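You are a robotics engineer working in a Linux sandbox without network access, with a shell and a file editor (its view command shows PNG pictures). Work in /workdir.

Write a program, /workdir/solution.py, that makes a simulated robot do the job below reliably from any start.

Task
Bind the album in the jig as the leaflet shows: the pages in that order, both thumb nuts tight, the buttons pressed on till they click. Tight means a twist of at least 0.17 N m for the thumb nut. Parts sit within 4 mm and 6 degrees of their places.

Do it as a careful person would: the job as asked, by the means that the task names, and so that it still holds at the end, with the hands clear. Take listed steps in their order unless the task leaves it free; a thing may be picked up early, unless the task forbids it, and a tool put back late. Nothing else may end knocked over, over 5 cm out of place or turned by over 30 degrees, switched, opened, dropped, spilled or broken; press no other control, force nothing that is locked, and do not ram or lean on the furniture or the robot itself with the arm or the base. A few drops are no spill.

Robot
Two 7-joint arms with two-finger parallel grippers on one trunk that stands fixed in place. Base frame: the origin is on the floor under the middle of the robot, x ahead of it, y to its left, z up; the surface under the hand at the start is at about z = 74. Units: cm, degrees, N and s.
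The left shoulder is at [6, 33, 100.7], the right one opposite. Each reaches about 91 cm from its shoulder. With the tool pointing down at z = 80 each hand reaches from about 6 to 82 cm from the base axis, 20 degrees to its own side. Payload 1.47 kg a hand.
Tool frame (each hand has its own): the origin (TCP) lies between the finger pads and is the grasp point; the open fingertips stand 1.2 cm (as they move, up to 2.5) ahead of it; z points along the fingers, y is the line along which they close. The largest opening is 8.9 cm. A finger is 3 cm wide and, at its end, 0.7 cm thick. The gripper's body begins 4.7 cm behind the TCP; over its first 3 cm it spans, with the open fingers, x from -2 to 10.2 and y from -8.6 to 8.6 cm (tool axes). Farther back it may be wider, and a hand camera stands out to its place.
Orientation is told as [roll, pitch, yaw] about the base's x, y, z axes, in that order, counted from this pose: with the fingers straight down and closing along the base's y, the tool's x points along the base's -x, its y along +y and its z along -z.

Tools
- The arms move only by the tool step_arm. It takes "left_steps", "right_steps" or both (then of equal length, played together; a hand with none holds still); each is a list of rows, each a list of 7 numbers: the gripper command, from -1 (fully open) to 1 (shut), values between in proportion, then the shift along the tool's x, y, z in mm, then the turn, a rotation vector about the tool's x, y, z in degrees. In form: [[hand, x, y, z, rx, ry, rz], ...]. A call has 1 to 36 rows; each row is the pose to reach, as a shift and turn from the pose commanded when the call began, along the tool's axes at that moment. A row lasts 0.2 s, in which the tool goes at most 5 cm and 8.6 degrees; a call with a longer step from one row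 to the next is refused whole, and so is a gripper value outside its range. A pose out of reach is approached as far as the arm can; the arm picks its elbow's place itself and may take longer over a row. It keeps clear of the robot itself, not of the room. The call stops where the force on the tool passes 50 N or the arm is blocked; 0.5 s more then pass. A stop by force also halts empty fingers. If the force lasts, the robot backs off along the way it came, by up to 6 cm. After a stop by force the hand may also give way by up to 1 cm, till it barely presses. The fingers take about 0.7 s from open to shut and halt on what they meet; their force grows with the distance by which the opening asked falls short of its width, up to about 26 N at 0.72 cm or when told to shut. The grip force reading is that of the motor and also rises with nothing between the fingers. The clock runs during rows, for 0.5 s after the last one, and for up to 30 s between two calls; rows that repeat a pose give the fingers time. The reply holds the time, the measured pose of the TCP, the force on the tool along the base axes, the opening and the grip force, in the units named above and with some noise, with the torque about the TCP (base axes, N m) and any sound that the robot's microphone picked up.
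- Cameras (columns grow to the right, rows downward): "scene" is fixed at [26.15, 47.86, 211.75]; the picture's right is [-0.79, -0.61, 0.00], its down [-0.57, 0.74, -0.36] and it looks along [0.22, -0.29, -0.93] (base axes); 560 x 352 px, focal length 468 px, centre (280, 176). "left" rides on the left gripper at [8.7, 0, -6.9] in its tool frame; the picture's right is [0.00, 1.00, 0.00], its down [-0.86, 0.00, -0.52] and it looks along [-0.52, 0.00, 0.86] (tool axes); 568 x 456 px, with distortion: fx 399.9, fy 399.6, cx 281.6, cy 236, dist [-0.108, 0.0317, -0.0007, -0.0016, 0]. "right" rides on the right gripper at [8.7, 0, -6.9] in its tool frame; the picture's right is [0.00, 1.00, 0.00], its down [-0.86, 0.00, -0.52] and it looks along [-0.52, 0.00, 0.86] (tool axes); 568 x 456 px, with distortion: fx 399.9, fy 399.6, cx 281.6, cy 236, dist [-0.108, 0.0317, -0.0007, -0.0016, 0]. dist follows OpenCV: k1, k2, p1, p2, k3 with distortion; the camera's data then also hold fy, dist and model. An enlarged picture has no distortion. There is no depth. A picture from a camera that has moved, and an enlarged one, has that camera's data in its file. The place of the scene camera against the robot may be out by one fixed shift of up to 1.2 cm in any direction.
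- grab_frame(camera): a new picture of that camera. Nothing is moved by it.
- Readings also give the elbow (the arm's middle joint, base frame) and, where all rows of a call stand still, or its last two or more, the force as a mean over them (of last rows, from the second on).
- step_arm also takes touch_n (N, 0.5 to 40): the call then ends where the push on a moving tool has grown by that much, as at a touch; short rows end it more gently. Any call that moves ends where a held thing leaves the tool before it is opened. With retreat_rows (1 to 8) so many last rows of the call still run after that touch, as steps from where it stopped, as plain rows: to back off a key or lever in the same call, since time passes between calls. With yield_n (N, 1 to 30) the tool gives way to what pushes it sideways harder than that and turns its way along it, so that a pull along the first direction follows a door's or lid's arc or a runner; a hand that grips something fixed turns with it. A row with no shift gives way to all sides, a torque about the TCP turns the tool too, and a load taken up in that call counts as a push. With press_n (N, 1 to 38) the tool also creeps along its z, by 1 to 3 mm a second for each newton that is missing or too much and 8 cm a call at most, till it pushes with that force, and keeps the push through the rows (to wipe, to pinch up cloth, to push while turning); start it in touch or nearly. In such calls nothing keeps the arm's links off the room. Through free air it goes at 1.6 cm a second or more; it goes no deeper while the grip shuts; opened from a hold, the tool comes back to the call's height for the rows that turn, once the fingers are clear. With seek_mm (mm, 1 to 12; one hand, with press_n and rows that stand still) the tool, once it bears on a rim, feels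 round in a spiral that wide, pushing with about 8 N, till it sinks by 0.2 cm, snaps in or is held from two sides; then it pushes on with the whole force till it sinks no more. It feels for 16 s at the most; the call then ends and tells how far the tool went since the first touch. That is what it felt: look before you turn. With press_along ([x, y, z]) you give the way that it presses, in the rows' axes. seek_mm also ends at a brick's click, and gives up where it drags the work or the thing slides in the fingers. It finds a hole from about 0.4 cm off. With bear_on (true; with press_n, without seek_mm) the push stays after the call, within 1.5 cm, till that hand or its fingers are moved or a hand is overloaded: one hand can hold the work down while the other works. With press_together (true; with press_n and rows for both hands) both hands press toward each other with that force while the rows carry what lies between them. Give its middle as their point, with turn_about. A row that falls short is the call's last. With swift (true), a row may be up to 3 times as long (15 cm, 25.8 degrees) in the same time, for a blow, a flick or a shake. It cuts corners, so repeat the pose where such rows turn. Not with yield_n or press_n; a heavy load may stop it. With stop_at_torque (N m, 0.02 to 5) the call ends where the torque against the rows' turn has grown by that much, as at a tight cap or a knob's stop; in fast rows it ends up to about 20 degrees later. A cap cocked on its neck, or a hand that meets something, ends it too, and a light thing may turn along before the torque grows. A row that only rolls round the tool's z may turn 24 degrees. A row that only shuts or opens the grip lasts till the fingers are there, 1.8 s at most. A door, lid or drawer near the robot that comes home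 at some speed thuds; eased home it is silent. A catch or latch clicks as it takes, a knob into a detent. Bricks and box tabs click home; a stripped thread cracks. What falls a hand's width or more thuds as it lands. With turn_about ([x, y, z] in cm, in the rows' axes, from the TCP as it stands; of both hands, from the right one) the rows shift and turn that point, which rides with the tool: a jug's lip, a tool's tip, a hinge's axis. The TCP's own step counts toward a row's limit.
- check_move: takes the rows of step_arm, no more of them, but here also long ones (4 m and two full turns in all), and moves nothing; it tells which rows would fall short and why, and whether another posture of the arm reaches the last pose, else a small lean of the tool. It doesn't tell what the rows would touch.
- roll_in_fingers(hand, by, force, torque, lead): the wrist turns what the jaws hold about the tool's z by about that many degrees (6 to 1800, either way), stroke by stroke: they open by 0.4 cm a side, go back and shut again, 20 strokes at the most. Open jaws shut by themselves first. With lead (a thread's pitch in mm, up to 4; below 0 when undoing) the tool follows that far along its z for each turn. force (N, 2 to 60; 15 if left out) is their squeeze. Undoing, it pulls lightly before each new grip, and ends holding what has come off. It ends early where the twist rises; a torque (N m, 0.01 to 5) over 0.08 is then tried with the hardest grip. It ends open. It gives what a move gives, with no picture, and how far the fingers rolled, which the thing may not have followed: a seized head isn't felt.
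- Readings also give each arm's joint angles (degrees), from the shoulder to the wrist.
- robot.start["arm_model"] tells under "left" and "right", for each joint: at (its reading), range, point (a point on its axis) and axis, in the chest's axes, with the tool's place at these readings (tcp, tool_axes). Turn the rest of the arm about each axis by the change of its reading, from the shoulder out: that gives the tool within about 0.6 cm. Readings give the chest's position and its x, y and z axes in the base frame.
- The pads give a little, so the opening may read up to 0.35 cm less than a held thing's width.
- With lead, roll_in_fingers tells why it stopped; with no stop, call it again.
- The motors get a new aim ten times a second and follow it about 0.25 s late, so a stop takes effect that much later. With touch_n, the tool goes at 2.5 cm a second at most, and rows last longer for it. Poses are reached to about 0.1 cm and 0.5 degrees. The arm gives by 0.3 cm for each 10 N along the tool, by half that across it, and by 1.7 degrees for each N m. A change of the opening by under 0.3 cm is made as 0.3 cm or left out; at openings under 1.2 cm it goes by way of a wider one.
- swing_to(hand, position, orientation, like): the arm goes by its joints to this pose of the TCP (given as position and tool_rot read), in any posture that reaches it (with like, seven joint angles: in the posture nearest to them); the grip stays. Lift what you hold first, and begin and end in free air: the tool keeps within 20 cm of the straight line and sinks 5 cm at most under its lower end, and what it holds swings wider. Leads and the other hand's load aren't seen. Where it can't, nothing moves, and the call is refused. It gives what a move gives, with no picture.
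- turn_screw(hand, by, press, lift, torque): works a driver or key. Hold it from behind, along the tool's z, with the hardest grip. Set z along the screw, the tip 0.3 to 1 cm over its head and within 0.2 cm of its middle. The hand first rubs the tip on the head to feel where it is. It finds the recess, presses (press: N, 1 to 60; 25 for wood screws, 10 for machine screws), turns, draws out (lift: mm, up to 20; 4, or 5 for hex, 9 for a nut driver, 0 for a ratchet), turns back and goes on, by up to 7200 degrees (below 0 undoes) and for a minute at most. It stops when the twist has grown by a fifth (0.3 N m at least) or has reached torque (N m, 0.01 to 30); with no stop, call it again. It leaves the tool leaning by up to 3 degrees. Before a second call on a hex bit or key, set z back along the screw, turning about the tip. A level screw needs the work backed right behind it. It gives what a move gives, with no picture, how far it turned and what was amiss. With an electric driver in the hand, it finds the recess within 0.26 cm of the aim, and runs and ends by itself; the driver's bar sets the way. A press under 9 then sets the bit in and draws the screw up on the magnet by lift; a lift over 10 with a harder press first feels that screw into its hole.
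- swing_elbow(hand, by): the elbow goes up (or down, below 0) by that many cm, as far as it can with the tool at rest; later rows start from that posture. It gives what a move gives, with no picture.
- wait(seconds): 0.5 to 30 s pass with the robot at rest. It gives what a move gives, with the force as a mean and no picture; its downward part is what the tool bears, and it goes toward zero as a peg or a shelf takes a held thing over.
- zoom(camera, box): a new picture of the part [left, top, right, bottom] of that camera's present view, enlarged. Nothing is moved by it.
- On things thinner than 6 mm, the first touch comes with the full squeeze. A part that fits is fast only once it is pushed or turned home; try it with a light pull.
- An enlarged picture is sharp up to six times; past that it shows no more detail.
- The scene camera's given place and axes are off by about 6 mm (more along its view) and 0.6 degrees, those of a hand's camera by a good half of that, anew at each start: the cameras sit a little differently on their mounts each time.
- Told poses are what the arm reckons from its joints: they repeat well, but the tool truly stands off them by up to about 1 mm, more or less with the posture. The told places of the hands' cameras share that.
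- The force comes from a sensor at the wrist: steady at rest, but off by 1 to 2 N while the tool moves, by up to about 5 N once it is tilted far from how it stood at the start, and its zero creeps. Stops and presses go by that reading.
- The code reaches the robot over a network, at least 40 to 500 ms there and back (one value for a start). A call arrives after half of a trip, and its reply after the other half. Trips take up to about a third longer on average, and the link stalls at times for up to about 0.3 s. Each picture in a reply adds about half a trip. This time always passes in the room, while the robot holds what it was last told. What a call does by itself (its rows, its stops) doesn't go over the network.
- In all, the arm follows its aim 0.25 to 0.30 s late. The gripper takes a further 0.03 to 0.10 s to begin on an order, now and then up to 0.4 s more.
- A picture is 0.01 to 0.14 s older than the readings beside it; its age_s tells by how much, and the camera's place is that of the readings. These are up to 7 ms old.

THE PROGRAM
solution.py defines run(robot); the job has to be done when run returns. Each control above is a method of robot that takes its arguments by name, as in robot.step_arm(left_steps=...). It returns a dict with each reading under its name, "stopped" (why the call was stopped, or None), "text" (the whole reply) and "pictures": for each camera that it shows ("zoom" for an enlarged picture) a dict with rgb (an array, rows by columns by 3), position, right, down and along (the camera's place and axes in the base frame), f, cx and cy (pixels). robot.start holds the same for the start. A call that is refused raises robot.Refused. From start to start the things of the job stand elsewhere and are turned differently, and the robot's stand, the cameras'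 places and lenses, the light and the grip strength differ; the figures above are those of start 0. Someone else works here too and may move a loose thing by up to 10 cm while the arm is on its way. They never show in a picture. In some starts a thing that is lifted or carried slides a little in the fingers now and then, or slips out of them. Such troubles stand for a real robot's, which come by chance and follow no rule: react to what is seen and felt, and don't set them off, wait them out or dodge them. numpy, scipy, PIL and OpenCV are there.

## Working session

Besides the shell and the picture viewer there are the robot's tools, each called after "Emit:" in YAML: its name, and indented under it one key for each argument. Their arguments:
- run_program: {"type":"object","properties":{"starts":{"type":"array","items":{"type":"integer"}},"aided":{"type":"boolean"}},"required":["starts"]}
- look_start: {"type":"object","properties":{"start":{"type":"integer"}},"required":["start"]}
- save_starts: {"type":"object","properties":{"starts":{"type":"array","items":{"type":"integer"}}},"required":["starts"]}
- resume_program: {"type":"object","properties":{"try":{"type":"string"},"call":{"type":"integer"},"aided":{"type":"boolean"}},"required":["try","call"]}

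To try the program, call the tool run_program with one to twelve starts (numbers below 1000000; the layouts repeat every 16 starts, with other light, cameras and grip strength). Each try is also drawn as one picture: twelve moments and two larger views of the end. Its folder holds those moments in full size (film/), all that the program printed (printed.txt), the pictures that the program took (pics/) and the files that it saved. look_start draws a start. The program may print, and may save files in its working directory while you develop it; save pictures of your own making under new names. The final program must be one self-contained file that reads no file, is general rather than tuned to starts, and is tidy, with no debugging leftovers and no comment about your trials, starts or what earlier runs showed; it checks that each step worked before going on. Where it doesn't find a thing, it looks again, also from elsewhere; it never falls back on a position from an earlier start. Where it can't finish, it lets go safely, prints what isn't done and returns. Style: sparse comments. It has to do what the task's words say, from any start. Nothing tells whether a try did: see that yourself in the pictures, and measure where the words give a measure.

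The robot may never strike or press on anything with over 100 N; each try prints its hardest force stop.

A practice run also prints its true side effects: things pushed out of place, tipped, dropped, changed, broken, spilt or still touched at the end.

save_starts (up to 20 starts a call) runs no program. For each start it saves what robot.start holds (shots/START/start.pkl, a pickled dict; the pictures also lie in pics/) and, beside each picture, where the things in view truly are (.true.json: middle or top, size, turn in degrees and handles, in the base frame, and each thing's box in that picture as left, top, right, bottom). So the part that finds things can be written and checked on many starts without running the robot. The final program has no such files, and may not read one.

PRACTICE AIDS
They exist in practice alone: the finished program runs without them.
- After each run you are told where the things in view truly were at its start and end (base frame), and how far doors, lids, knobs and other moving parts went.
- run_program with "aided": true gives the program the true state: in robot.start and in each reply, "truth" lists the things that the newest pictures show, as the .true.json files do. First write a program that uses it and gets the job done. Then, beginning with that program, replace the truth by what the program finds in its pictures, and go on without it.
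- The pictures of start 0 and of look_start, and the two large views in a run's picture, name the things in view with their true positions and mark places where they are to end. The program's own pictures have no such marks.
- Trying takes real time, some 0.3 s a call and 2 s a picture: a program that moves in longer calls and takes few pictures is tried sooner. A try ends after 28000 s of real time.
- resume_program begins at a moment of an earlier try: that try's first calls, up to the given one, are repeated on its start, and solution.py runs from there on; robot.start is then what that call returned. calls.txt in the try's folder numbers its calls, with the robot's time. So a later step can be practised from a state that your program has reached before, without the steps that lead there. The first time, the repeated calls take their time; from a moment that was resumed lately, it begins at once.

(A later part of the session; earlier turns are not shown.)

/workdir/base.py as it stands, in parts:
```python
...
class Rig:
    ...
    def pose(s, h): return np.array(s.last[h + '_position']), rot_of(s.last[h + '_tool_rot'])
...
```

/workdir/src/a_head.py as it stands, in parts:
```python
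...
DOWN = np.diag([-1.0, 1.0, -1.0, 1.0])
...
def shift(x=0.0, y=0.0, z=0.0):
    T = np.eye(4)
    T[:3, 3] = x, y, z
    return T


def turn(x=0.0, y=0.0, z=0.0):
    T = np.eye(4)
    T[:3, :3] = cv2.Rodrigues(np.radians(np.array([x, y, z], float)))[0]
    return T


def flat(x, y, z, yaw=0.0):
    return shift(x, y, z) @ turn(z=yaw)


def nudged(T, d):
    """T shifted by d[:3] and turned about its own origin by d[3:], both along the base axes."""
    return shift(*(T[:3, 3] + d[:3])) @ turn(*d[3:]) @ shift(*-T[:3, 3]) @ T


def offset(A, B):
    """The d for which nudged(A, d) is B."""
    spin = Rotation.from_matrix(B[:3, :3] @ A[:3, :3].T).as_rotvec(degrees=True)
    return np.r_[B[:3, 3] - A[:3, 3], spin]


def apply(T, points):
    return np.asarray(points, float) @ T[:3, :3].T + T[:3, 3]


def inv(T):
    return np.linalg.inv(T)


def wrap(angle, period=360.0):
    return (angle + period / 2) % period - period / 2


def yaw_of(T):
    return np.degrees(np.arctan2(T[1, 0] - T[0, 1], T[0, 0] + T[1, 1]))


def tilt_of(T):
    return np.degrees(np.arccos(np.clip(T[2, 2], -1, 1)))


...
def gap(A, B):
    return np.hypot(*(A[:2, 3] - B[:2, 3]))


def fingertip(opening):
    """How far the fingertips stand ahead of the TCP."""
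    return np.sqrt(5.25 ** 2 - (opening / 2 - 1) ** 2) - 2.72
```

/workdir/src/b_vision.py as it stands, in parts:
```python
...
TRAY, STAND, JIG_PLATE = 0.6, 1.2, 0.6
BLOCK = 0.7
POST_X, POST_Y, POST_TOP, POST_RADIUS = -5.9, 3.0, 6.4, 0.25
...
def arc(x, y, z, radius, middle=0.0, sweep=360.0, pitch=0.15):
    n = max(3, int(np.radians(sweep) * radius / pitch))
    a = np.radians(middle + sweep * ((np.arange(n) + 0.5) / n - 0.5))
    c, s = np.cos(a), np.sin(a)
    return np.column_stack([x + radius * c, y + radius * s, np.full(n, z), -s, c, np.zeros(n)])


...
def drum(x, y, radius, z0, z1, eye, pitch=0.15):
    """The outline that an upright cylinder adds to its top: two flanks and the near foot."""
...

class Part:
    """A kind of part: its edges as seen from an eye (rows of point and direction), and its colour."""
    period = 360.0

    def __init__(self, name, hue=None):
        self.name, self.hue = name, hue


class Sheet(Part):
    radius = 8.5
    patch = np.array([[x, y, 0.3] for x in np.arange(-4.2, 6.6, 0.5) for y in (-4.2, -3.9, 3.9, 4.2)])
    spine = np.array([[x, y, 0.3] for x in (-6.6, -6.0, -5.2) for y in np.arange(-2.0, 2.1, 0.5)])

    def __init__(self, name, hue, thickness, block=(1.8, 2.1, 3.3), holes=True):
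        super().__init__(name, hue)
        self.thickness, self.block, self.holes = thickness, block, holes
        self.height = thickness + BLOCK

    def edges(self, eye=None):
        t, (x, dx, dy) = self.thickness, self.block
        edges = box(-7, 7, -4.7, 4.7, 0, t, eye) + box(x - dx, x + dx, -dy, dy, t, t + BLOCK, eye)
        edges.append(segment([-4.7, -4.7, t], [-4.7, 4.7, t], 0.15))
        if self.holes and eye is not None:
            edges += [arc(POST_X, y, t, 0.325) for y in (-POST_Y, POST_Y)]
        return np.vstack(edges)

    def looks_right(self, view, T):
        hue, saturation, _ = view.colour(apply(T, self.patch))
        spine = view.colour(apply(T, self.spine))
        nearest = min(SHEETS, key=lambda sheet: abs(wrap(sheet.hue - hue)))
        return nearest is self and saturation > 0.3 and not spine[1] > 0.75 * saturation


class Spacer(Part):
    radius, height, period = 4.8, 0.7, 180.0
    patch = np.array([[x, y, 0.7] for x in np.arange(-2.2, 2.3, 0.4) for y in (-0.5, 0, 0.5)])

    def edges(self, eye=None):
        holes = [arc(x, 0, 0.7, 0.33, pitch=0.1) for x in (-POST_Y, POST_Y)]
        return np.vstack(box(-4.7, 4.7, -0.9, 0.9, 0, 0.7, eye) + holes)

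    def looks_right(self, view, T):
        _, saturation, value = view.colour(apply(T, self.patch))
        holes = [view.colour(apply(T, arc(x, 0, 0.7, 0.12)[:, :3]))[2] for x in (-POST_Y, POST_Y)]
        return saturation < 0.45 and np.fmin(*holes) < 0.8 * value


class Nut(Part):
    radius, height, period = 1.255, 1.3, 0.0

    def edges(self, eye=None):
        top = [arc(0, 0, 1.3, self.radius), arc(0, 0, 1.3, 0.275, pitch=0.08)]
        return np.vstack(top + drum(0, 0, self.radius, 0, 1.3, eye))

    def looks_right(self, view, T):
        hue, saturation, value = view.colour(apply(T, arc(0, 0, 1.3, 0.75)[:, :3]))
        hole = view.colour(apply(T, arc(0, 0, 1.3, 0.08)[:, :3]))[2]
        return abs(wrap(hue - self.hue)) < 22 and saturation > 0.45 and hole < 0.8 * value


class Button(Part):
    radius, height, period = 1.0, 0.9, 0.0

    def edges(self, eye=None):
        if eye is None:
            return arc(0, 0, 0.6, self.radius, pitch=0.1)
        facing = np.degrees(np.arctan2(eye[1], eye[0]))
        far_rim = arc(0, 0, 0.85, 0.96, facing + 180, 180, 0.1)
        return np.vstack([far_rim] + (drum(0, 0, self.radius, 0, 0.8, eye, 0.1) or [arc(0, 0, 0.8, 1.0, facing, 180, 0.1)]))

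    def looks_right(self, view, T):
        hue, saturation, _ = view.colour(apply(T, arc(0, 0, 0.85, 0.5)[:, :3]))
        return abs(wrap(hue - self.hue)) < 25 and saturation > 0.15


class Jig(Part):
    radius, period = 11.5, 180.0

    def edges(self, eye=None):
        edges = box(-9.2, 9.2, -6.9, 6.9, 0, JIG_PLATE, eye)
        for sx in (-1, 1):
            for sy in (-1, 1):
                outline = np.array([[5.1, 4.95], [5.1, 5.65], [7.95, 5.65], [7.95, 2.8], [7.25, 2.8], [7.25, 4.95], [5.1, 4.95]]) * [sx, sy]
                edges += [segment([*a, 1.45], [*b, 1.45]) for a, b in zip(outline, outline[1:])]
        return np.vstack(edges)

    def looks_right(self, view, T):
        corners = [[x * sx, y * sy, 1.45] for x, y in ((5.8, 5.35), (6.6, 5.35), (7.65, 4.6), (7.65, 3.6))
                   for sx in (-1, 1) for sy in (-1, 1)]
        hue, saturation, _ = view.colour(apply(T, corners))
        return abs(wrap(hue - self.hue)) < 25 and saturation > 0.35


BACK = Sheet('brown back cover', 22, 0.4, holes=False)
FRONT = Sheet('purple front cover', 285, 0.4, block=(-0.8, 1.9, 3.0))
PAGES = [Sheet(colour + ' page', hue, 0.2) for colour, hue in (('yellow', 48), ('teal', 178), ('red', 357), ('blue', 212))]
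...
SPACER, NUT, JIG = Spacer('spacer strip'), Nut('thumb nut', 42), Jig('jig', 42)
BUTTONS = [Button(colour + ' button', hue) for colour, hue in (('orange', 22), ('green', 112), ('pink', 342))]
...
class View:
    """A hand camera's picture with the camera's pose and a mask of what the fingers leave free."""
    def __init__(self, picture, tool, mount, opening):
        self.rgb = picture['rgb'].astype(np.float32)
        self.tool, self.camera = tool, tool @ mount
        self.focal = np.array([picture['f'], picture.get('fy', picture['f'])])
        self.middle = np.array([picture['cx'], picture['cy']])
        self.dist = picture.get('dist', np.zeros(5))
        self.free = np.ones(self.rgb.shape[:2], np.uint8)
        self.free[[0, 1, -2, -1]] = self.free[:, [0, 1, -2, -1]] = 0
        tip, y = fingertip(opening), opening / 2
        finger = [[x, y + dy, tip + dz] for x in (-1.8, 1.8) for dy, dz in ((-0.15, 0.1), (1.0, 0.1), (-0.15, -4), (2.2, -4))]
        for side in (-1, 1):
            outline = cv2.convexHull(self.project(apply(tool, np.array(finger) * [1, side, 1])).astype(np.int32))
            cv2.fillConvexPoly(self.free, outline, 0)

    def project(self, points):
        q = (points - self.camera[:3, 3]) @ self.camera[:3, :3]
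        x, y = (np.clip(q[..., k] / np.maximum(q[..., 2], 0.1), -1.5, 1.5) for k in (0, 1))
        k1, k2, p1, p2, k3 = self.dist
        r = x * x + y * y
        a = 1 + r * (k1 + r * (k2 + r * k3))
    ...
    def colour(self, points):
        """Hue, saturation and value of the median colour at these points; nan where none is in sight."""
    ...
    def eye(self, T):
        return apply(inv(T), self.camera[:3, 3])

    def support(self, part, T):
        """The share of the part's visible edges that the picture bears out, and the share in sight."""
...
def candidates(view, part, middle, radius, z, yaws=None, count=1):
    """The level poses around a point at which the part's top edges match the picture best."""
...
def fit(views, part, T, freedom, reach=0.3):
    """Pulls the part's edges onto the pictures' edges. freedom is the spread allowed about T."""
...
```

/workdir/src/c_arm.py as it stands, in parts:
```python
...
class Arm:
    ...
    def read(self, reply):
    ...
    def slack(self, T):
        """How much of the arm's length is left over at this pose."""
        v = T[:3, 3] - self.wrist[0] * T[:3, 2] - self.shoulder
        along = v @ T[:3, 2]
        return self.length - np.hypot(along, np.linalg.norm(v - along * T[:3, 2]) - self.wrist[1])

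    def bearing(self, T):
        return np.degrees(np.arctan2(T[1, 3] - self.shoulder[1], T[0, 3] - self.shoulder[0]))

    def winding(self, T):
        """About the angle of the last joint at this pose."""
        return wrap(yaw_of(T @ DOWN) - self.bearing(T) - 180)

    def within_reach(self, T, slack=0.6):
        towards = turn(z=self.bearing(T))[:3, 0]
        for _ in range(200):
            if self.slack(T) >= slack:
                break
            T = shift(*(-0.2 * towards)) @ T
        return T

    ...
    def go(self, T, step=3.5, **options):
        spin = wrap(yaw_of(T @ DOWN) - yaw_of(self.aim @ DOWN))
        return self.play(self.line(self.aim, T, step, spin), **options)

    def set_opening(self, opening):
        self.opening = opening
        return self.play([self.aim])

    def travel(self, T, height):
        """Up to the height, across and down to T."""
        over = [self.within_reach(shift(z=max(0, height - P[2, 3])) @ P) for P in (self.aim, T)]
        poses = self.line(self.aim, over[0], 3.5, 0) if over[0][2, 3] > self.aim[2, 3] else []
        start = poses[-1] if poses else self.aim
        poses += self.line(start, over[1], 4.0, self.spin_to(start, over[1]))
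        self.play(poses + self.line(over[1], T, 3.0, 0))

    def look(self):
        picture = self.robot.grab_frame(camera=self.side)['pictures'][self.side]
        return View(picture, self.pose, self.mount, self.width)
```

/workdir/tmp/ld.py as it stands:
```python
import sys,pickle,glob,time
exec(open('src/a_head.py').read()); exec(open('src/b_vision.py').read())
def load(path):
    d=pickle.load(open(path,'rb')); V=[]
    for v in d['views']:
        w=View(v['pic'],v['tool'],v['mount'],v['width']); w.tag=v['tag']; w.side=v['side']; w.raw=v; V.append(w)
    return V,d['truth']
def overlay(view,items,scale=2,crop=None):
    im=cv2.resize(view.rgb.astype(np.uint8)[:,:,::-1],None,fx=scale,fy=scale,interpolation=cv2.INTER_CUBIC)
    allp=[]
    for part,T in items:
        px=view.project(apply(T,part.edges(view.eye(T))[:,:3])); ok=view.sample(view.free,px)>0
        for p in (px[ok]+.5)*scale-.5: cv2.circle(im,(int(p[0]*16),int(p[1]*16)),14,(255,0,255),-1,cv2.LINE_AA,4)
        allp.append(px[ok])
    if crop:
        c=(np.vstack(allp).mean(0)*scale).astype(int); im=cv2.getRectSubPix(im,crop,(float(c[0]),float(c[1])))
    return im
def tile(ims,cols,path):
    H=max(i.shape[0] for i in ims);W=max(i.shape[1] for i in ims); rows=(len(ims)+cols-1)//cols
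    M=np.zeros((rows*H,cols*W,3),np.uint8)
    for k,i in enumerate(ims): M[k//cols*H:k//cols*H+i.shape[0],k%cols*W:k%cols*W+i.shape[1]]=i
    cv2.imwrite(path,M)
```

View /workdir/tmp/a.png

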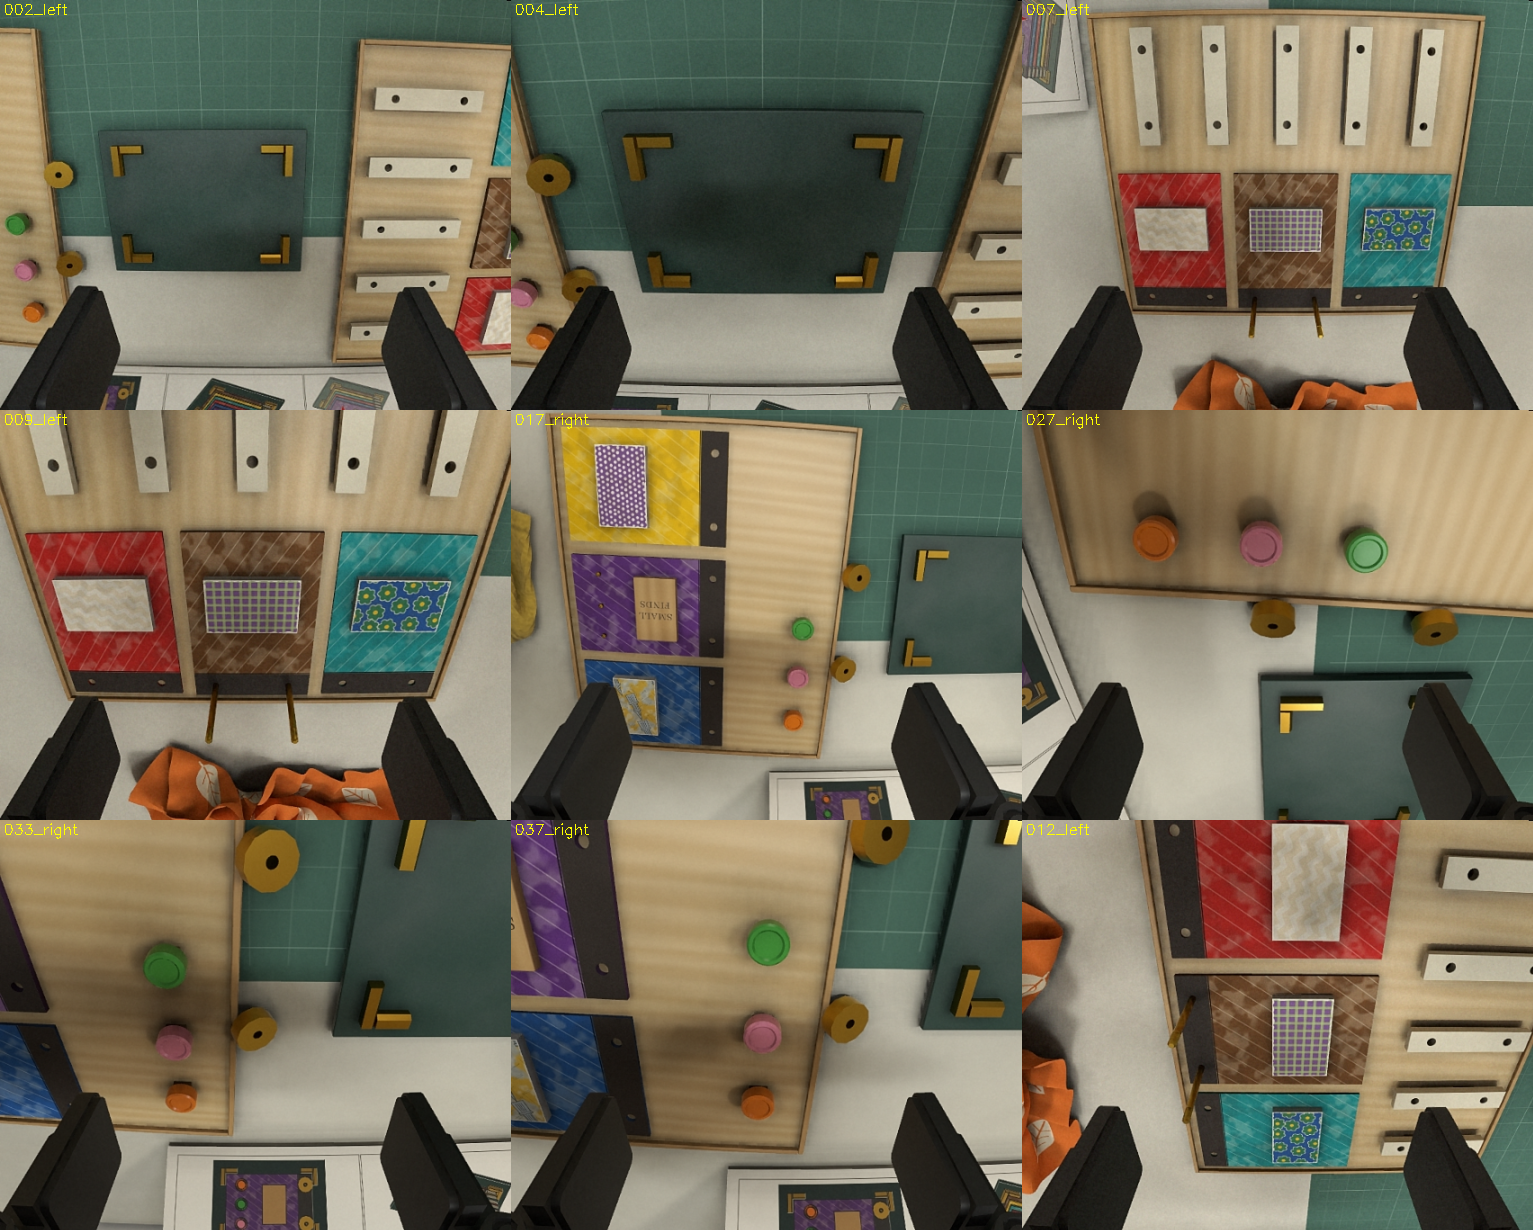

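```bash
cd /workdir && python3 - <<'E'
import json,glob,numpy as np
for s in range(16):
    fs=glob.glob(f'shots/{s}/pics/*.true.json')+glob.glob(f'shots/{s}/*.true.json')
    T={}
    for f in fs:
        d=json.load(open(f)); d=d if isinstance(d,list) else d.get('things',d)
        for t in d: T[(t['name'],tuple(t['centre']))]=t
    T=list(T.values())
    g=lambda n:[t for t in T if n in t['name']]
    f=lambda t:'(%.0f,%.0f%s)'%(*t['centre'][:2],' t%d'%t['tilt'] if t['tilt'] else '')
    sp=sorted(g('spacer'),key=lambda t:t['centre'][0])
    print(s,'jig',f(g('jig')[0]),g('jig')[0]['yaw'],'sp',f(sp[0]),f(sp[-1]),'back',f(g('back')[0]),g('back')[0]['yaw'],'front',f(g('front')[0]),g('front')[0]['yaw'],'nuts',*[f(t)+'%.1f'%t['centre'][2] for t in g('nut')],'btn',*[f(t) for t in g('button')])
E
```

```text
0 jig (63,13) -4.0 sp (54,33) (78,33) back (66,47) -90.0 front (66,-18) -90.0 nuts (55,-7)75.2 (74,-7)75.2 btn (72,-4) (67,-4)
1 jig (59,1) -5.0 sp (54,23) (78,23) back (66,37) -90.0 front (65,-28) -87.0 nuts (56,-18)75.2 (61,-17)75.2 btn (70,-14) (65,-14)
2 jig (57,-1) -87.0 sp (54,18) (78,18) back (66,32) -90.0 front (65,-34) -92.0 nuts (54,-14)74.6 (72,-14)74.6 btn (72,-20) (66,-20)
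3 jig (65,8) 84.0 sp (49,28) (73,28) back (61,42) -90.0 front (61,-23) -90.0 nuts (52,-6)75.2 (57,-9)75.2 btn (67,-8) (62,-8)
4 jig (59,8) -90.0 sp (49,28) (73,28) back (61,42) -90.0 front (61,-23) -90.0 nuts (52,-9)75.2 (58,-4 t23)74.9 btn (67,-8) (62,-8)
5 jig (59,4) -90.0 sp (49,23) (73,23) back (61,37) -90.0 front (59,-29) -93.0 nuts (65,-10 t26)74.9 (56,-10 t24)74.9 btn (66,-15) (61,-14)
6 jig (65,9) 167.0 sp (49,28) (73,28) back (61,42) -90.0 front (61,-23) -90.0 nuts (55,-13)75.2 (50,-4 t24)74.9 btn (67,-8) (62,-8)
7 jig (59,8) -90.0 sp (49,28) (72,28) back (61,42) -90.0 front (61,-23) -90.0 nuts (50,-8)75.2 (56,-8)75.2 btn (67,-8) (62,-8)
8 jig (52,7) 150.0 sp (49,28) (73,28) back (61,42) -90.0 front (61,-23) -90.0 nuts (50,-8)75.2 (54,-10)75.2 btn (67,-8) (62,-8)
9 jig (63,6) 6.0 sp (49,28) (73,28) back (61,42) -90.0 front (59,-24) -94.0 nuts (48,-9)75.2 (52,-13)75.2 btn (66,-10) (61,-10)
10 jig (53,3) 89.0 sp (49,23) (73,23) back (61,37) -90.0 front (61,-28) -90.0 nuts (48,-18)75.2 (48,-9 t26)74.9 btn (67,-14) (62,-14)
11 jig (52,8) -18.0 sp (49,28) (73,28) back (61,42) -90.0 front (61,-23) -90.0 nuts (58,-10)75.2 (55,-4 t23)74.9 btn (67,-8) (62,-8)
12 jig (66,10) -1.0 sp (49,28) (73,28) back (61,42) -90.0 front (61,-23) -90.0 nuts (59,-13)75.2 (57,-4 t25)74.9 btn (67,-8) (62,-8)
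13 jig (63,12) -172.0 sp (49,28) (73,28) back (61,42) -90.0 front (61,-23) -90.0 nuts (64,-4 t23)74.9 (52,-4 t22)74.9 btn (67,-8) (62,-8)
14 jig (59,6) 174.0 sp (54,23) (77,24) back (65,38) -88.0 front (66,-28) -90.0 nuts (60,-14)75.2 (53,-9 t26)74.9 btn (72,-14) (67,-14)
15 jig (54,9) -77.0 sp (49,28) (73,28) back (61,42) -90.0 front (60,-23) -93.0 nuts (50,-8)75.2 (59,-4 t23)74.9 btn (66,-9) (61,-9)
```

```bash
cd /workdir && python3 - <<'E'
import re
s=open('src/b_vision.py').read()

s=s.replace('''class Part:
    """A kind of part: its edges as seen from an eye (rows of point and direction), and its colour."""
    period = 360.0

    def __init__(self, name, hue=None):
        self.name, self.hue = name, hue
''','''class Part:
    """A kind of part: its edges as seen from an eye (rows of point and direction), its colour and its grip."""
    period = 360.0
    levels = STAND, TRAY, 0.0
    grip_x, play = 0.0, 1.4

    def __init__(self, name, hue=None):
        self.name, self.hue = name, hue

    def twins(self, T):
        """The poses in which the part looks the same as in T."""
        return [T @ turn(z=yaw) for yaw in np.arange(0, 360, self.period or 15)]

    def grasp(self, lean=np.eye(4)):
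        """The tool's pose in the part's frame."""
        return shift(self.grip_x, 0, self.grip_z) @ lean @ shift(z=fingertip(self.width - 0.2)) @ DOWN

    def outline(self):
        return self.edges(np.array([0, 0, -1.0]))[:, :3]
''')
s=s.replace('''    radius = 8.5
''','''    radius, levels, play = 8.5, (TRAY, 0.0), 1.8
''')
s=s.replace('''        self.height = thickness + BLOCK
''','''        self.height = thickness + BLOCK
        self.width, self.grip_x, self.grip_z = 2 * block[2], min(0.4, block[0]), thickness + 0.12
''')
s=s.replace('''    radius, height, period = 4.8, 0.7, 180.0
''','''    radius, height, period = 4.8, 0.7, 180.0
    width, grip_z = 1.8, 0.12
''')
s=s.replace('''    radius, height, period = 1.255, 1.3, 0.0
''','''    radius, height, period = 1.255, 1.3, 0.0
    width, grip_z, levels = 2.5, 0.35, (TRAY, 0.0)
''')
s=s.replace('''    radius, height, period = 1.0, 0.9, 0.0
''','''    radius, height, period = 1.0, 0.9, 0.0
    width, grip_z = 2.0, 0.25
''')
s=s.replace('''    radius, period = 11.5, 180.0
''','''    radius, height, period, levels = 11.5, 1.5, 180.0, (0.0,)
''')
s=s.replace('''BACK = Sheet(''','''class Posts(Part):
    """The stretch of the posts that stands out of the stack, in the back cover's frame."""

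    def __init__(self, foot, sides=(-1, 1)):
        super().__init__('posts', 42)
        self.foot, self.sides = foot, sides

    def edges(self, eye):
        edges = []
        for y in np.array(self.sides) * POST_Y:
            facing = np.degrees(np.arctan2(eye[1] - y, eye[0] - POST_X))
            edges += drum(POST_X, y, POST_RADIUS, max(self.foot, POST_TOP - 3.5), POST_TOP - 0.1, eye, 0.1)[1:]
            edges.append(arc(POST_X, y, POST_TOP - 0.1, POST_RADIUS, facing + 180, 180, 0.04))
        return np.vstack(edges)


BACK = Sheet(''')
s=s.replace('''    def outline(self):
        return self.edges(np.array([0, 0, -1.0]))[:, :3]
''','')
s=s.replace('''        for side in (-1, 1):
            outline = cv2.convexHull(self.project(apply(tool, np.array(finger) * [1, side, 1])).astype(np.int32))
            cv2.fillConvexPoly(self.free, outline, 0)
''','''        for side in (-1, 1):
            self.hide(apply(tool, np.array(finger) * [1, side, 1]))

    def hide(self, points, margin=0):
        outline = cv2.convexHull(self.project(points).astype(np.int32))
        cv2.fillConvexPoly(self.free, outline, 0)
        if margin:
            cv2.polylines(self.free, [outline], True, 0, 2 * margin)
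''')
open('src/b_vision.py','w').write(s.rstrip()+'''


def sight(view, part, T, table):
    """Refines a rough pose of a part that lies about. Gives its pose and how well it is borne out."""
    spin = 3.0 if part.period else 0.0
    T = fit([view], part, T, [0.5, 0.5, 0.6, 0, 0, spin], 0.5)
    T = fit([view], part, T, [0.5, 0.5, 0.6, 0, 0, spin])
    level = table + min(part.levels, key=lambda z: abs(table + z - T[2, 3]))
    ray = T[:3, 3] - view.camera[:3, 3]
    lying = fit([view], part, flat(*(T[:3, 3] + ray * (level - T[2, 3]) / ray[2]), yaw_of(T)), [0.3, 0.3, 0, 0, 0, spin])
    best = view.support(part, lying)[0] + 0.05, lying
    if best[0] < 0.85:
        leans = [np.zeros(6)] + [[0, 0, 0, 22 * np.cos(a), 22 * np.sin(a), 0] for a in np.radians(range(0, 360, 60))]
        for lean in leans if part.radius < 2 else leans[:1]:
            top = shift(z=part.height)
            leaning = fit([view], part, nudged(T @ top, np.array(lean)) @ inv(top), [0.4, 0.4, 0.4, 8, 8, spin])
            best = max(best, (view.support(part, leaning)[0], leaning), key=lambda pair: pair[0])
    return best[1], view.support(part, best[1])


def detect(view, part, middle, radius, table, count=6):
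    """The places around a point where the picture shows such a part."""
    found = []
    for rough in candidates(view, part, middle, radius, table + np.mean(part.levels), count=count):
        T, (support, in_sight) = sight(view, part, rough, table)
        if support > 0.6 and in_sight > 0.6 and part.looks_right(view, T):
            found.append((support, T))
    return [T for _, T in sorted(found, key=lambda pair: -pair[0])]
''')
E
cat > src/d_task.py <<'E'


# The job

class Stuck(Exception):
    """A step could not be done."""


class Binder:
    def __init__(self, robot):
        self.robot = robot
        self.arms = self.left, self.right = Arm(robot, 'left'), Arm(robot, 'right')
        self.table = 74.0
        self.active = None
        self.views, self.seen = [], []
        self.album, self.stack = None, 0.0

    # Getting about

    def use(self, arm):
        for other in self.arms:
            if other is not arm and self.active in (None, other):
                side = np.sign(other.shoulder[1])
                other.travel(flat(38, 42 * side, self.table + 22, 180) @ DOWN, self.table + 16)
        self.active = arm

    def move(self, arm, T, height=12.5):
        self.use(arm)
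        arm.travel(arm.within_reach(T), self.table + height)

    def aim_at(self, arm, point, yaw, height, pitch=0.0):
        T = flat(*point[:2], self.table + height, yaw) @ DOWN @ turn(y=pitch)
        camera = T @ arm.mount
        hit = camera[:3, 3] + camera[:3, 2] * (self.table - camera[2, 3]) / camera[2, 2]
        return shift(*(point[:2] - hit[:2])) @ T

    def survey(self, points):
        for x, y in points:
            arm = self.left if y >= 0 else self.right
            self.move(arm, self.aim_at(arm, np.array([x, y]), 180, 24, 14), 16)
            view = arm.look()
            view.centre = np.array([x, y])
            self.views.append(view)

    def sightings(self, part):
        return [T for view in self.views for T in detect(view, part, view.centre, 24, self.table, 9)]

    def feel_table(self, arm, point):
        arm.opening = 2.0
        T = flat(*point, self.table + fingertip(2.0), 180) @ DOWN
        self.move(arm, shift(z=1.0) @ T)
        if not arm.go(shift(z=-1.0) @ T, 0.1, touch_n=2)['stopped']:
            raise Stuck('the table is not where it is seen')
        level = arm.pose[2, 3] - fingertip(arm.width)
        arm.go(shift(z=3) @ T)
        return level

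    def calibrate(self, arm, part, T):
        """Corrects the camera's mount by rolling the hand above a sheet."""
        arm.opening = arm.span
        marks = np.array([[x, y, part.thickness] for x in (-7, 0, 7) for y in (-4.7, 4.7)])
        views, pixels = [], []
        for roll in (-120, 0, 120):
            self.move(arm, flat(*T[:2, 3], self.table + 12, arm.bearing(T) + 180 + roll) @ DOWN)
            view = arm.look()
            for seen in detect(view, part, T[:2, 3], 12, self.table, 3)[:1]:
                views.append(view)
                pixels.append(view.project(apply(fit([view], part, seen, LOOSE), marks)))
                found = seen
        if len(views) < 3:
            return False

        def misfit(p):
            points = apply(nudged(found, np.array([p[6], p[7], 0, 0, 0, p[8]])), marks)
            for view in views:
                view.camera = view.tool @ nudged(arm.mount, p[:6])
            return np.r_[np.ravel([v.project(points) - q for v, q in zip(views, pixels)]), p[:6] / 0.4]

        result = least_squares(misfit, np.zeros(9), diff_step=None)
        print('cal', arm.side, result.x.round(3), np.abs(result.fun).max().round(2))
        arm.mount = nudged(arm.mount, result.x[:6])
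        return True

    # Taking things

    def feasible(self, arm, T):
        return arm.slack(T) > 0.6 and arm.slack(shift(z=4) @ T) > 0.3 and abs(arm.winding(T)) < 165

    def grasps(self, arm, part, T):
        """The tool poses by which the arm can take the part at T, the best first."""
        options = []
        for twin in part.twins(T):
            middle = apply(twin, [0, 0, part.height / 2])
            level = flat(*middle, yaw_of(twin)) @ shift(z=-part.height / 2)
            outward = turn(z=arm.bearing(T) - yaw_of(twin))[:3, 0]
            for lean in range(0, 19, 3):
                tool = level @ part.grasp(turn(lean * outward[1], -lean * outward[0]))
                sideways = lean * abs(outward[1]) + np.degrees(abs(twin[2, 1]))
                if self.feasible(arm, tool) and sideways < 8:
                    options.append((lean + sideways + abs(arm.winding(tool)) / 60, tool, twin))
                    break
        return sorted(options, key=lambda option: option[0])

    def locate(self, arm, part, T):
        """Looks closely at where the part was seen."""
        options = self.grasps(arm, part, T)
        arm.opening = arm.span
        self.move(arm, shift(z=7) @ options[0][1] @ shift(x=0 if part.radius > 5 else -1))
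        view = arm.look()
        T, (support, in_sight) = sight(view, part, T, self.table)
        print('locate', part.name, T[:3, 3].round(2), round(yaw_of(T), 1), round(tilt_of(T), 1), round(support, 2), round(in_sight, 2))
        return T

    def take(self, arm, part, T):
        _, tool, T = self.grasps(arm, part, T)[0]
        arm.opening = min(part.width + part.play, arm.span)
        arm.go(tool @ shift(z=-1.6))
        arm.play([arm.aim] * 2)
        arm.go(tool, 0.3, touch_n=3)
        arm.set_opening(part.width - 0.9)
        hold = inv(arm.pose) @ T
        arm.go(shift(z=2) @ arm.aim, 0.5)
        return hold

    def in_hand(self, view, part, hold):
        T = view.tool @ hold
        for _ in range(2):
            T = fit([view], part, T, [0.3, 0.3, 0.2, 2, 2, 2 if part.period else 0])
        print('in hand', part.name, offset(part.grasp() @ inv(part.grasp()), part.grasp() @ inv(view.tool) @ T).round(2), np.round(view.support(part, T), 2))
        view.hide(apply(T, part.edges(view.eye(T))[:, :3]), 4)
        return inv(view.tool) @ T

    def place(self, arm, part, hold, seat, landmark, rim, back):
        seats = [s for s in part.twins(seat) if self.feasible(arm, self.album @ s @ inv(hold))]
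        if not part.period:
            seats = [s for s in seats if abs(wrap(yaw_of(s) - yaw_of(seat), 180)) < 1]
        seat = min(seats, key=lambda s: abs(arm.winding(self.album @ s @ inv(hold))))
        rise = rim - seat[2, 3]
        self.move(arm, shift(z=rise + 1.6) @ self.album @ seat @ inv(hold) @ shift(*back), 12)
        view = arm.look()
        hold = self.in_hand(view, part, hold)
        before = self.album
        under = shift(z=-JIG_PLATE if landmark is JIG else 0)
        self.album = fit([view], landmark, self.album @ under, [0.3, 0.3, 0.05, 0, 0, 1]) @ inv(under)
        print('album', offset(before, self.album).round(2), np.round(view.support(landmark, self.album @ under), 2))
        tool = self.album @ seat @ inv(hold)
        arm.go(shift(z=rise + 0.5) @ tool, 1.0)
        print('hover miss', offset(arm.aim, arm.pose).round(2))
        return tool

    def lower(self, arm, part, tool):
        r = arm.go(shift(z=-0.25) @ tool, 0.3, touch_n=4)
        print('lowered', offset(tool, arm.pose).round(2), r['stopped'], arm.force)

    def release(self, arm, part):
        arm.set_opening(min(part.width + 1.0, arm.span))
        arm.go(arm.within_reach(shift(z=6.5) @ arm.aim), 1.5)
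        arm.set_opening(arm.span)
        return arm.look()

    def fetch(self, part, seat):
        options = []
        for T in self.sightings(part):
            if gap(T, self.album) > 8 and not any(p is part and gap(T, P) < 1.5 for p, P in self.seen):
                options += [(arm, T) for arm in self.arms if self.grasps(arm, part, T)]
        arm, T = options[0]
        self.seen.append((part, T))
        T = self.locate(arm, part, T)
        return arm, self.take(arm, part, T)

    def lay(self, part):
        seat = shift(POST_X, 0, self.stack) @ turn(z=90) if part is SPACER else shift(z=self.stack)
        arm, hold = self.fetch(part, seat)
        if part is BACK:
            tool = self.place(arm, part, hold, seat, JIG, 2.0, (-2.5, 0, 0))
        else:
            back = (-3.5, -3.0, 0) if part is SPACER else (-7.8 + part.grip_x - POST_X, 0, 0)
            tool = self.place(arm, part, hold, seat, Posts(self.stack), POST_TOP, back)
        self.lower(arm, part, tool)
        view = self.release(arm, part)
        T = fit([view], part, self.album @ seat, LOOSE)
        print('seated', offset(self.album @ seat, T).round(2), np.round(view.support(part, T), 2))
        if part is BACK:
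            self.album = flat(*T[:3, 3], yaw_of(T))
        self.stack += part.height if part is SPACER else part.thickness

    def prepare(self):
        self.survey([(62, 6), (62, 34), (62, -20)])
        jig = self.sightings(JIG)[0]
        self.album = max(JIG.twins(jig), key=lambda T: -T[0, 0]) @ shift(z=JIG_PLATE)
        for arm, part in ((self.right, FRONT), (self.left, PAGES[1])):
            self.table = self.feel_table(arm, jig[:2, 3] - [20, 0])
            print('table', self.table)
            self.calibrate(arm, part, self.sightings(part)[0])
        print('album', self.album[:3, 3], yaw_of(self.album))


LOOSE = [0.5, 0.5, 0.5, 5, 5, 5]


def run(robot):
    binder = Binder(robot)
    binder.prepare()
    binder.lay(BACK)
    for sheet in PAGES + [FRONT]:
        binder.lay(SPACER)
        binder.lay(sheet)
E
cat > src/z_dev.py <<'E'


import pickle, time, traceback, sys
_run = run
_views, _fits, _log = [], [], []


class _Robot:
    def __init__(s, robot):
        s._r = robot; s.start = robot.start; s.Refused = robot.Refused; s.n = 0; s.truth = robot.start.get('truth')
    def __getattr__(s, name):
        f = getattr(s._r, name)
        def call(**kw):
            r = f(**kw); s.n += 1
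            s.truth = r.get('truth', s.truth)
            side = 'left' if 'left_steps' in kw or kw.get('hand') == 'left' else 'right'
            if 'left_position' in r:
                opts = {k: v for k, v in kw.items() if 'steps' not in k}
                _log.append('%d t=%.0f %s %s %s n=%d %s %s w=%.2f F=%s M=%s j7=%.0f stop=%s' % (s.n, r['time_s'], name, side[0], opts, len(kw.get(side + '_steps', [])), r[side + '_position'], r[side + '_tool_rot'], r[side + '_width'], r[side + '_ft_force'], r[side + '_torque'], r[side + '_joint angles'][6], r['stopped']))
                extra = {k: v for k, v in r.items() if not k.startswith(('left', 'right', 'chest')) and k not in ('text', 'time_s', 'stopped', 'pictures', 'truth')}
                if extra: _log.append('     ' + str(extra))
                if name != 'step_arm' or 'press_n' in kw: _log.append('     TEXT ' + ' | '.join(l for l in r['text'].split('\n') if not l.startswith(('left', 'right', 'chest'))))
            else:
                _log.append('%d %s %s view=%d' % (s.n, name, kw, len(_views)))
            return r
        return call


_look = Arm.look
def _look2(self):
    got = {}
    grab = self.robot.grab_frame
    class R:
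        def grab_frame(s, **kw):
            r = grab(**kw); got['pic'] = r['pictures'][self.side]; return r
    robot, self.robot = self.robot, R()
    try: v = _look(self)
    finally: self.robot = robot
    v.index = len(_views)
    pic = dict(got['pic']); pic['rgb'] = np.array(pic['rgb'], np.uint8)
    f = sys._getframe(1)
    _views.append(dict(pic=pic, tool=v.tool, mount=self.mount, width=self.width, side=self.side, tag=f.f_code.co_name + '<' + f.f_back.f_code.co_name, truth=robot.truth, call=robot.n, fits={}))
    return v
Arm.look = _look2

_support = View.support
def _support2(self, part, T):
    r = _support(self, part, T)
    if hasattr(self, 'index'):
        _views[self.index]['fits'][part.name] = dict(T=T, q=r, foot=getattr(part, 'foot', None), sides=getattr(part, 'sides', None))
    return r
View.support = _support2

_print = print
def print(*a):
    _log.append('## ' + ' '.join(map(str, a)))


def run(robot):
    t0 = time.time()
    r = _Robot(robot)
    try:
        _run(r)
    except Exception:
        _log.append('## ' + traceback.format_exc()); _print(traceback.format_exc()[-400:])
    finally:
        pickle.dump(dict(views=_views, truth=robot.start.get('truth')), open('data.pkl', 'wb'))
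        open('log.txt', 'w').write('\n'.join(_log) + '\n')
        _print('calls', r.n, 'real %.0f s' % (time.time() - t0), '|', [l for l in _log if l.startswith('##')][-1][:150])
E
cat > build.sh <<'E'
#!/bin/sh
cd /workdir
if [ "$1" = final ]; then cat src/a_head.py src/b_vision.py src/c_arm.py src/d_task.py > solution.py
else cat src/a_head.py src/b_vision.py src/c_arm.py src/d_task.py $1 src/z_dev.py > solution.py; fi
python3 -c "import ast;ast.parse(open('/workdir/solution.py').read())" && wc -l solution.py
E
chmod +x build.sh; ./build.sh
cat > tmp/t6.py <<'E'
exec(open('tmp/ld.py').read())
for s in (5,9):
    V,truth=load(f'runs/008_start{s}/data.pkl')
    for v in V:
        if v.tag!='survey': continue
        c=v.camera[:3,3]+v.camera[:3,2]*(75-v.camera[2,3])/v.camera[2,2]
        for part in [JIG,BACK,PAGES[0],FRONT,SPACER,NUT]+BUTTONS:
            t=time.time(); F=detect(v,part,c,24,74,9)
            print(s,v.side,part.name,'%.1fs'%(time.time()-t),[(T[:3,3].round(1).tolist(),round(tilt_of(T)),round(v.support(part,T)[0],2)) for T in F])
E
python3 tmp/t6.py 2>&1 | sed 's/np.float64//g' | grep -v '\[\]$'
```

```text
809 solution.py
5 left jig 3.2s [([59.2, 3.4, 74.0], 0, np.float32(0.89))]
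5 left spacer strip 1.1s [([55.5, 23.0, 74.6], 0, np.float32(0.97)), ([49.6, 22.8, 75.2], 0, np.float32(0.94)), ([61.5, 23.0, 74.6], 0, np.float32(0.87))]
5 left thumb nut 1.9s [([56.2, -9.8, 74.0], 0, np.float32(0.84))]
5 left orange button 1.3s [([55.1, -7.2, 79.7], 21, np.float32(0.92)), ([55.1, -7.1, 79.7], 21, np.float32(0.91)), ([49.6, 19.5, 74.0], 0, np.float32(0.67)), ([56.0, 19.8, 72.9], 20, np.float32(0.65)), ([62.6, 20.0, 72.4], 29, np.float32(0.65)), ([63.0, 29.1, 71.3], 27, np.float32(0.62))]
5 left green button 1.5s [([60.8, -14.5, 75.2], 0, np.float32(0.88)), ([60.8, -14.5, 75.2], 0, np.float32(0.88))]
5 left brown back cover 2.5s [([61.0, 37.4, 74.6], 0, np.float32(0.89)), ([70.5, 37.3, 74.6], 0, np.float32(0.69))]
5 left spacer strip 1.0s [([66.9, 23.0, 75.2], 0, np.float32(0.98)), ([55.2, 23.0, 75.2], 0, np.float32(0.97)), ([61.0, 23.0, 75.2], 0, np.float32(0.97)), ([49.4, 23.0, 75.2], 0, np.float32(0.95)), ([72.9, 23.0, 74.6], 0, np.float32(0.84)), ([61.1, 43.1, 75.0], 20, np.float32(0.71))]
5 left orange button 1.8s [([67.1, 26.9, 74.1], 12, np.float32(0.63)), ([73.5, 27.2, 73.2], 35, np.float32(0.63)), ([54.8, 19.1, 73.7], 26, np.float32(0.62)), ([61.0, 26.8, 74.6], 0, np.float32(0.61)), ([73.7, 19.0, 73.0], 30, np.float32(0.61))]
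5 right jig 2.8s [([58.7, 3.4, 74.0], 0, np.float32(0.92))]
5 right yellow page 2.7s [([47.9, -28.2, 74.6], 0, np.float32(0.92)), ([49.1, -28.3, 74.6], 0, np.float32(0.65))]
5 right purple front cover 2.7s [([58.4, -28.8, 74.6], 0, np.float32(0.91))]
5 right thumb nut 1.8s [([55.7, -9.9, 74.0], 7, np.float32(0.66))]
5 right orange button 1.3s [([70.5, -15.2, 74.6], 0, np.float32(0.9)), ([62.0, -11.9, 80.2], 15, np.float32(0.86)), ([54.4, -11.4, 80.8], 23, np.float32(0.81))]
5 right green button 1.2s [([60.3, -14.7, 75.2], 0, np.float32(0.95))]
5 right pink button 1.2s [([68.0, -14.6, 70.6], 30, np.float32(0.89))]
9 left jig 2.8s [([62.6, 6.6, 74.0], 0, np.float32(0.87))]
9 left spacer strip 1.0s [([49.1, 28.1, 74.6], 0, np.float32(0.95)), ([55.1, 28.6, 74.0], 0, np.float32(0.93)), ([66.6, 28.3, 74.6], 0, np.float32(0.91)), ([61.0, 28.6, 74.0], 0, np.float32(0.91)), ([61.0, 28.6, 74.0], 0, np.float32(0.91))]
9 left thumb nut 1.4s [([48.2, -9.0, 74.0], 0, np.float32(0.89)), ([52.0, -12.9, 74.0], 0, np.float32(0.86)), ([52.0, -12.9, 74.0], 0, np.float32(0.86))]
9 left orange button 1.3s [([48.5, -5.2, 81.6], 16, np.float32(0.96)), ([48.5, -5.2, 81.6], 16, np.float32(0.96)), ([51.5, -8.4, 81.1], 10, np.float32(0.94)), ([51.5, -8.5, 81.0], 10, np.float32(0.94))]
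9 left green button 1.4s [([60.4, -9.4, 75.2], 0, np.float32(0.89))]
9 left brown back cover 2.3s [([60.6, 42.2, 74.0], 0, np.float32(0.88)), ([70.1, 42.1, 74.0], 0, np.float32(0.66)), ([61.9, 42.2, 74.0], 0, np.float32(0.63))]
9 left spacer strip 0.9s [([66.5, 27.7, 74.6], 0, np.float32(0.97)), ([54.8, 27.6, 74.6], 0, np.float32(0.96)), ([60.7, 27.7, 74.6], 0, np.float32(0.95)), ([49.0, 27.6, 74.6], 0, np.float32(0.94)), ([72.6, 27.8, 74.0], 0, np.float32(0.93)), ([60.6, 48.3, 73.7], 13, np.float32(0.69))]
9 left orange button 1.6s [([66.8, 31.9, 73.2], 12, np.float32(0.66)), ([64.3, 47.7, 74.6], 0, np.float32(0.65)), ([73.2, 23.9, 72.7], 28, np.float32(0.64))]
9 right brown back cover 2.4s [([49.2, -23.5, 74.6], 0, np.float32(0.62))]
9 right yellow page 2.8s [([48.0, -23.4, 75.3], 0, np.float32(0.91))]
9 right purple front cover 2.6s [([58.7, -24.1, 74.6], 0, np.float32(0.88))]
9 right thumb nut 1.6s [([51.9, -12.7, 74.0], 0, np.float32(0.91))]
9 right orange button 1.3s [([70.8, -10.3, 75.2], 0, np.float32(0.89)), ([52.0, -17.8, 78.4], 41, np.float32(0.62))]
9 right green button 1.3s [([60.7, -9.7, 75.2], 0, np.float32(0.92))]
9 right pink button 1.3s [([67.9, -8.9, 72.0], 33, np.float32(0.81))]
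```

```bash
cd /workdir && python3 - <<'E'
s=open('src/b_vision.py').read()
s=s.replace('''            best = max(best, (view.support(part, leaning)[0], leaning), key=lambda pair: pair[0])
''','''            if -0.4 < leaning[2, 3] - table < 1.8:
                best = max(best, (view.support(part, leaning)[0], leaning), key=lambda pair: pair[0])
''')
s=s.replace('''        if support > 0.6 and in_sight''','''        if support > (0.6 if part.radius < 2 else 0.75) and in_sight''')
open('src/b_vision.py','w').write(s)
E
./build.sh
```

```text
810 solution.py
```

Emit:
run_program:
  starts: [5]
  aided: true

```text
start 5: the program ran to its end; ended at 425 s after 170 calls; force stops 0; side effects: none; picture: runs/009_start5/film.png
truly, at the start (base frame, cm): binding jig middle [59.0, 3.5, 74.7], turned -90.0 degrees; brown back cover middle [61.0, 37.2, 77.8], turned -90.0 degrees; spacer strip middle [49.4, 22.8, 75.5], turned 0.0 degrees; yellow album page middle [48.2, -28.1, 75.1], turned -93.0 degrees; spacer strip middle [55.2, 22.8, 75.5], turned 0.0 degrees; teal album page middle [50.4, 37.2, 75.1], turned -90.0 degrees; spacer strip middle [61.0, 22.8, 75.5], turned 0.0 degrees; red album page middle [71.6, 37.2, 75.1], turned -90.0 degrees; spacer strip middle [66.8, 22.8, 75.5], turned 0.0 degrees; blue album page middle [69.4, -29.4, 75.1], turned -93.0 degrees; spacer strip middle [72.6, 22.8, 75.5], turned 0.0 degrees; purple front cover middle [58.8, -28.7, 75.1], turned -93.0 degrees; thumb nut middle [65.0, -10.4, 74.9], turned 148.0 degrees; thumb nut middle [55.9, -9.8, 74.9], turned -81.0 degrees; pink snap button middle [65.6, -14.8, 75.6], turned 87.0 degrees; green snap button middle [60.6, -14.5, 75.6], turned 87.0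 degrees
truly, at the end (base frame, cm): binding jig middle [59.0, 3.5, 74.7], turned -90.0 degrees; brown back cover middle [59.1, 3.5, 78.0], turned -90.0 degrees; spacer strip middle [49.4, 22.8, 75.5], turned 0.0 degrees; yellow album page middle [48.8, -28.2, 75.1], turned -93.0 degrees; spacer strip middle [54.8, 22.8, 75.5], turned 0.0 degrees; teal album page middle [59.1, 3.6, 76.6], turned -90.0 degrees; spacer strip middle [59.1, 9.4, 77.2], turned 90.0 degrees; red album page middle [59.1, 3.5, 77.6], turned -90.0 degrees; spacer strip middle [59.0, 9.3, 75.5], turned 90.0 degrees; blue album page middle [59.2, 3.4, 78.5], turned -90.0 degrees; spacer strip middle [59.1, 9.3, 76.2], turned 90.0 degrees; purple front cover middle [58.8, -28.7, 75.1], turned -93.0 degrees; thumb nut middle [65.0, -10.4, 74.9], turned 148.0 degrees; thumb nut middle [55.9, -9.8, 74.9], turned -81.0 degrees; pink snap button middle [65.6, -14.8, 75.6], turned 87.0 degrees; green snap button middle [60.6, -14.5, 75.6], turned 87.0 degrees
ll last):
  File "solution.py", line 804, in run
    _run(r)
    ~~~~^^^
  File "solution.py", line 740, in run
    binder.lay(SPACER)
    ~~~~~~~~~~^^^^^^^^
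  File "solution.py", line 707, in lay
    arm, hold = self.fetch(part, seat)
                ~~~~~~~~~~^^^^^^^^^^^^
  File "solution.py", line 700, in fetch
    arm, T = options[0]
             ~~~~~~~^^^
IndexError: list index out of range

calls 170 real 631 s | ## Traceback (most recent call last):
  File "solution.py", line 804, in run
    _run(r)
    ~~~~^^^
  File "solution.py", line 740, in run
    binder
```

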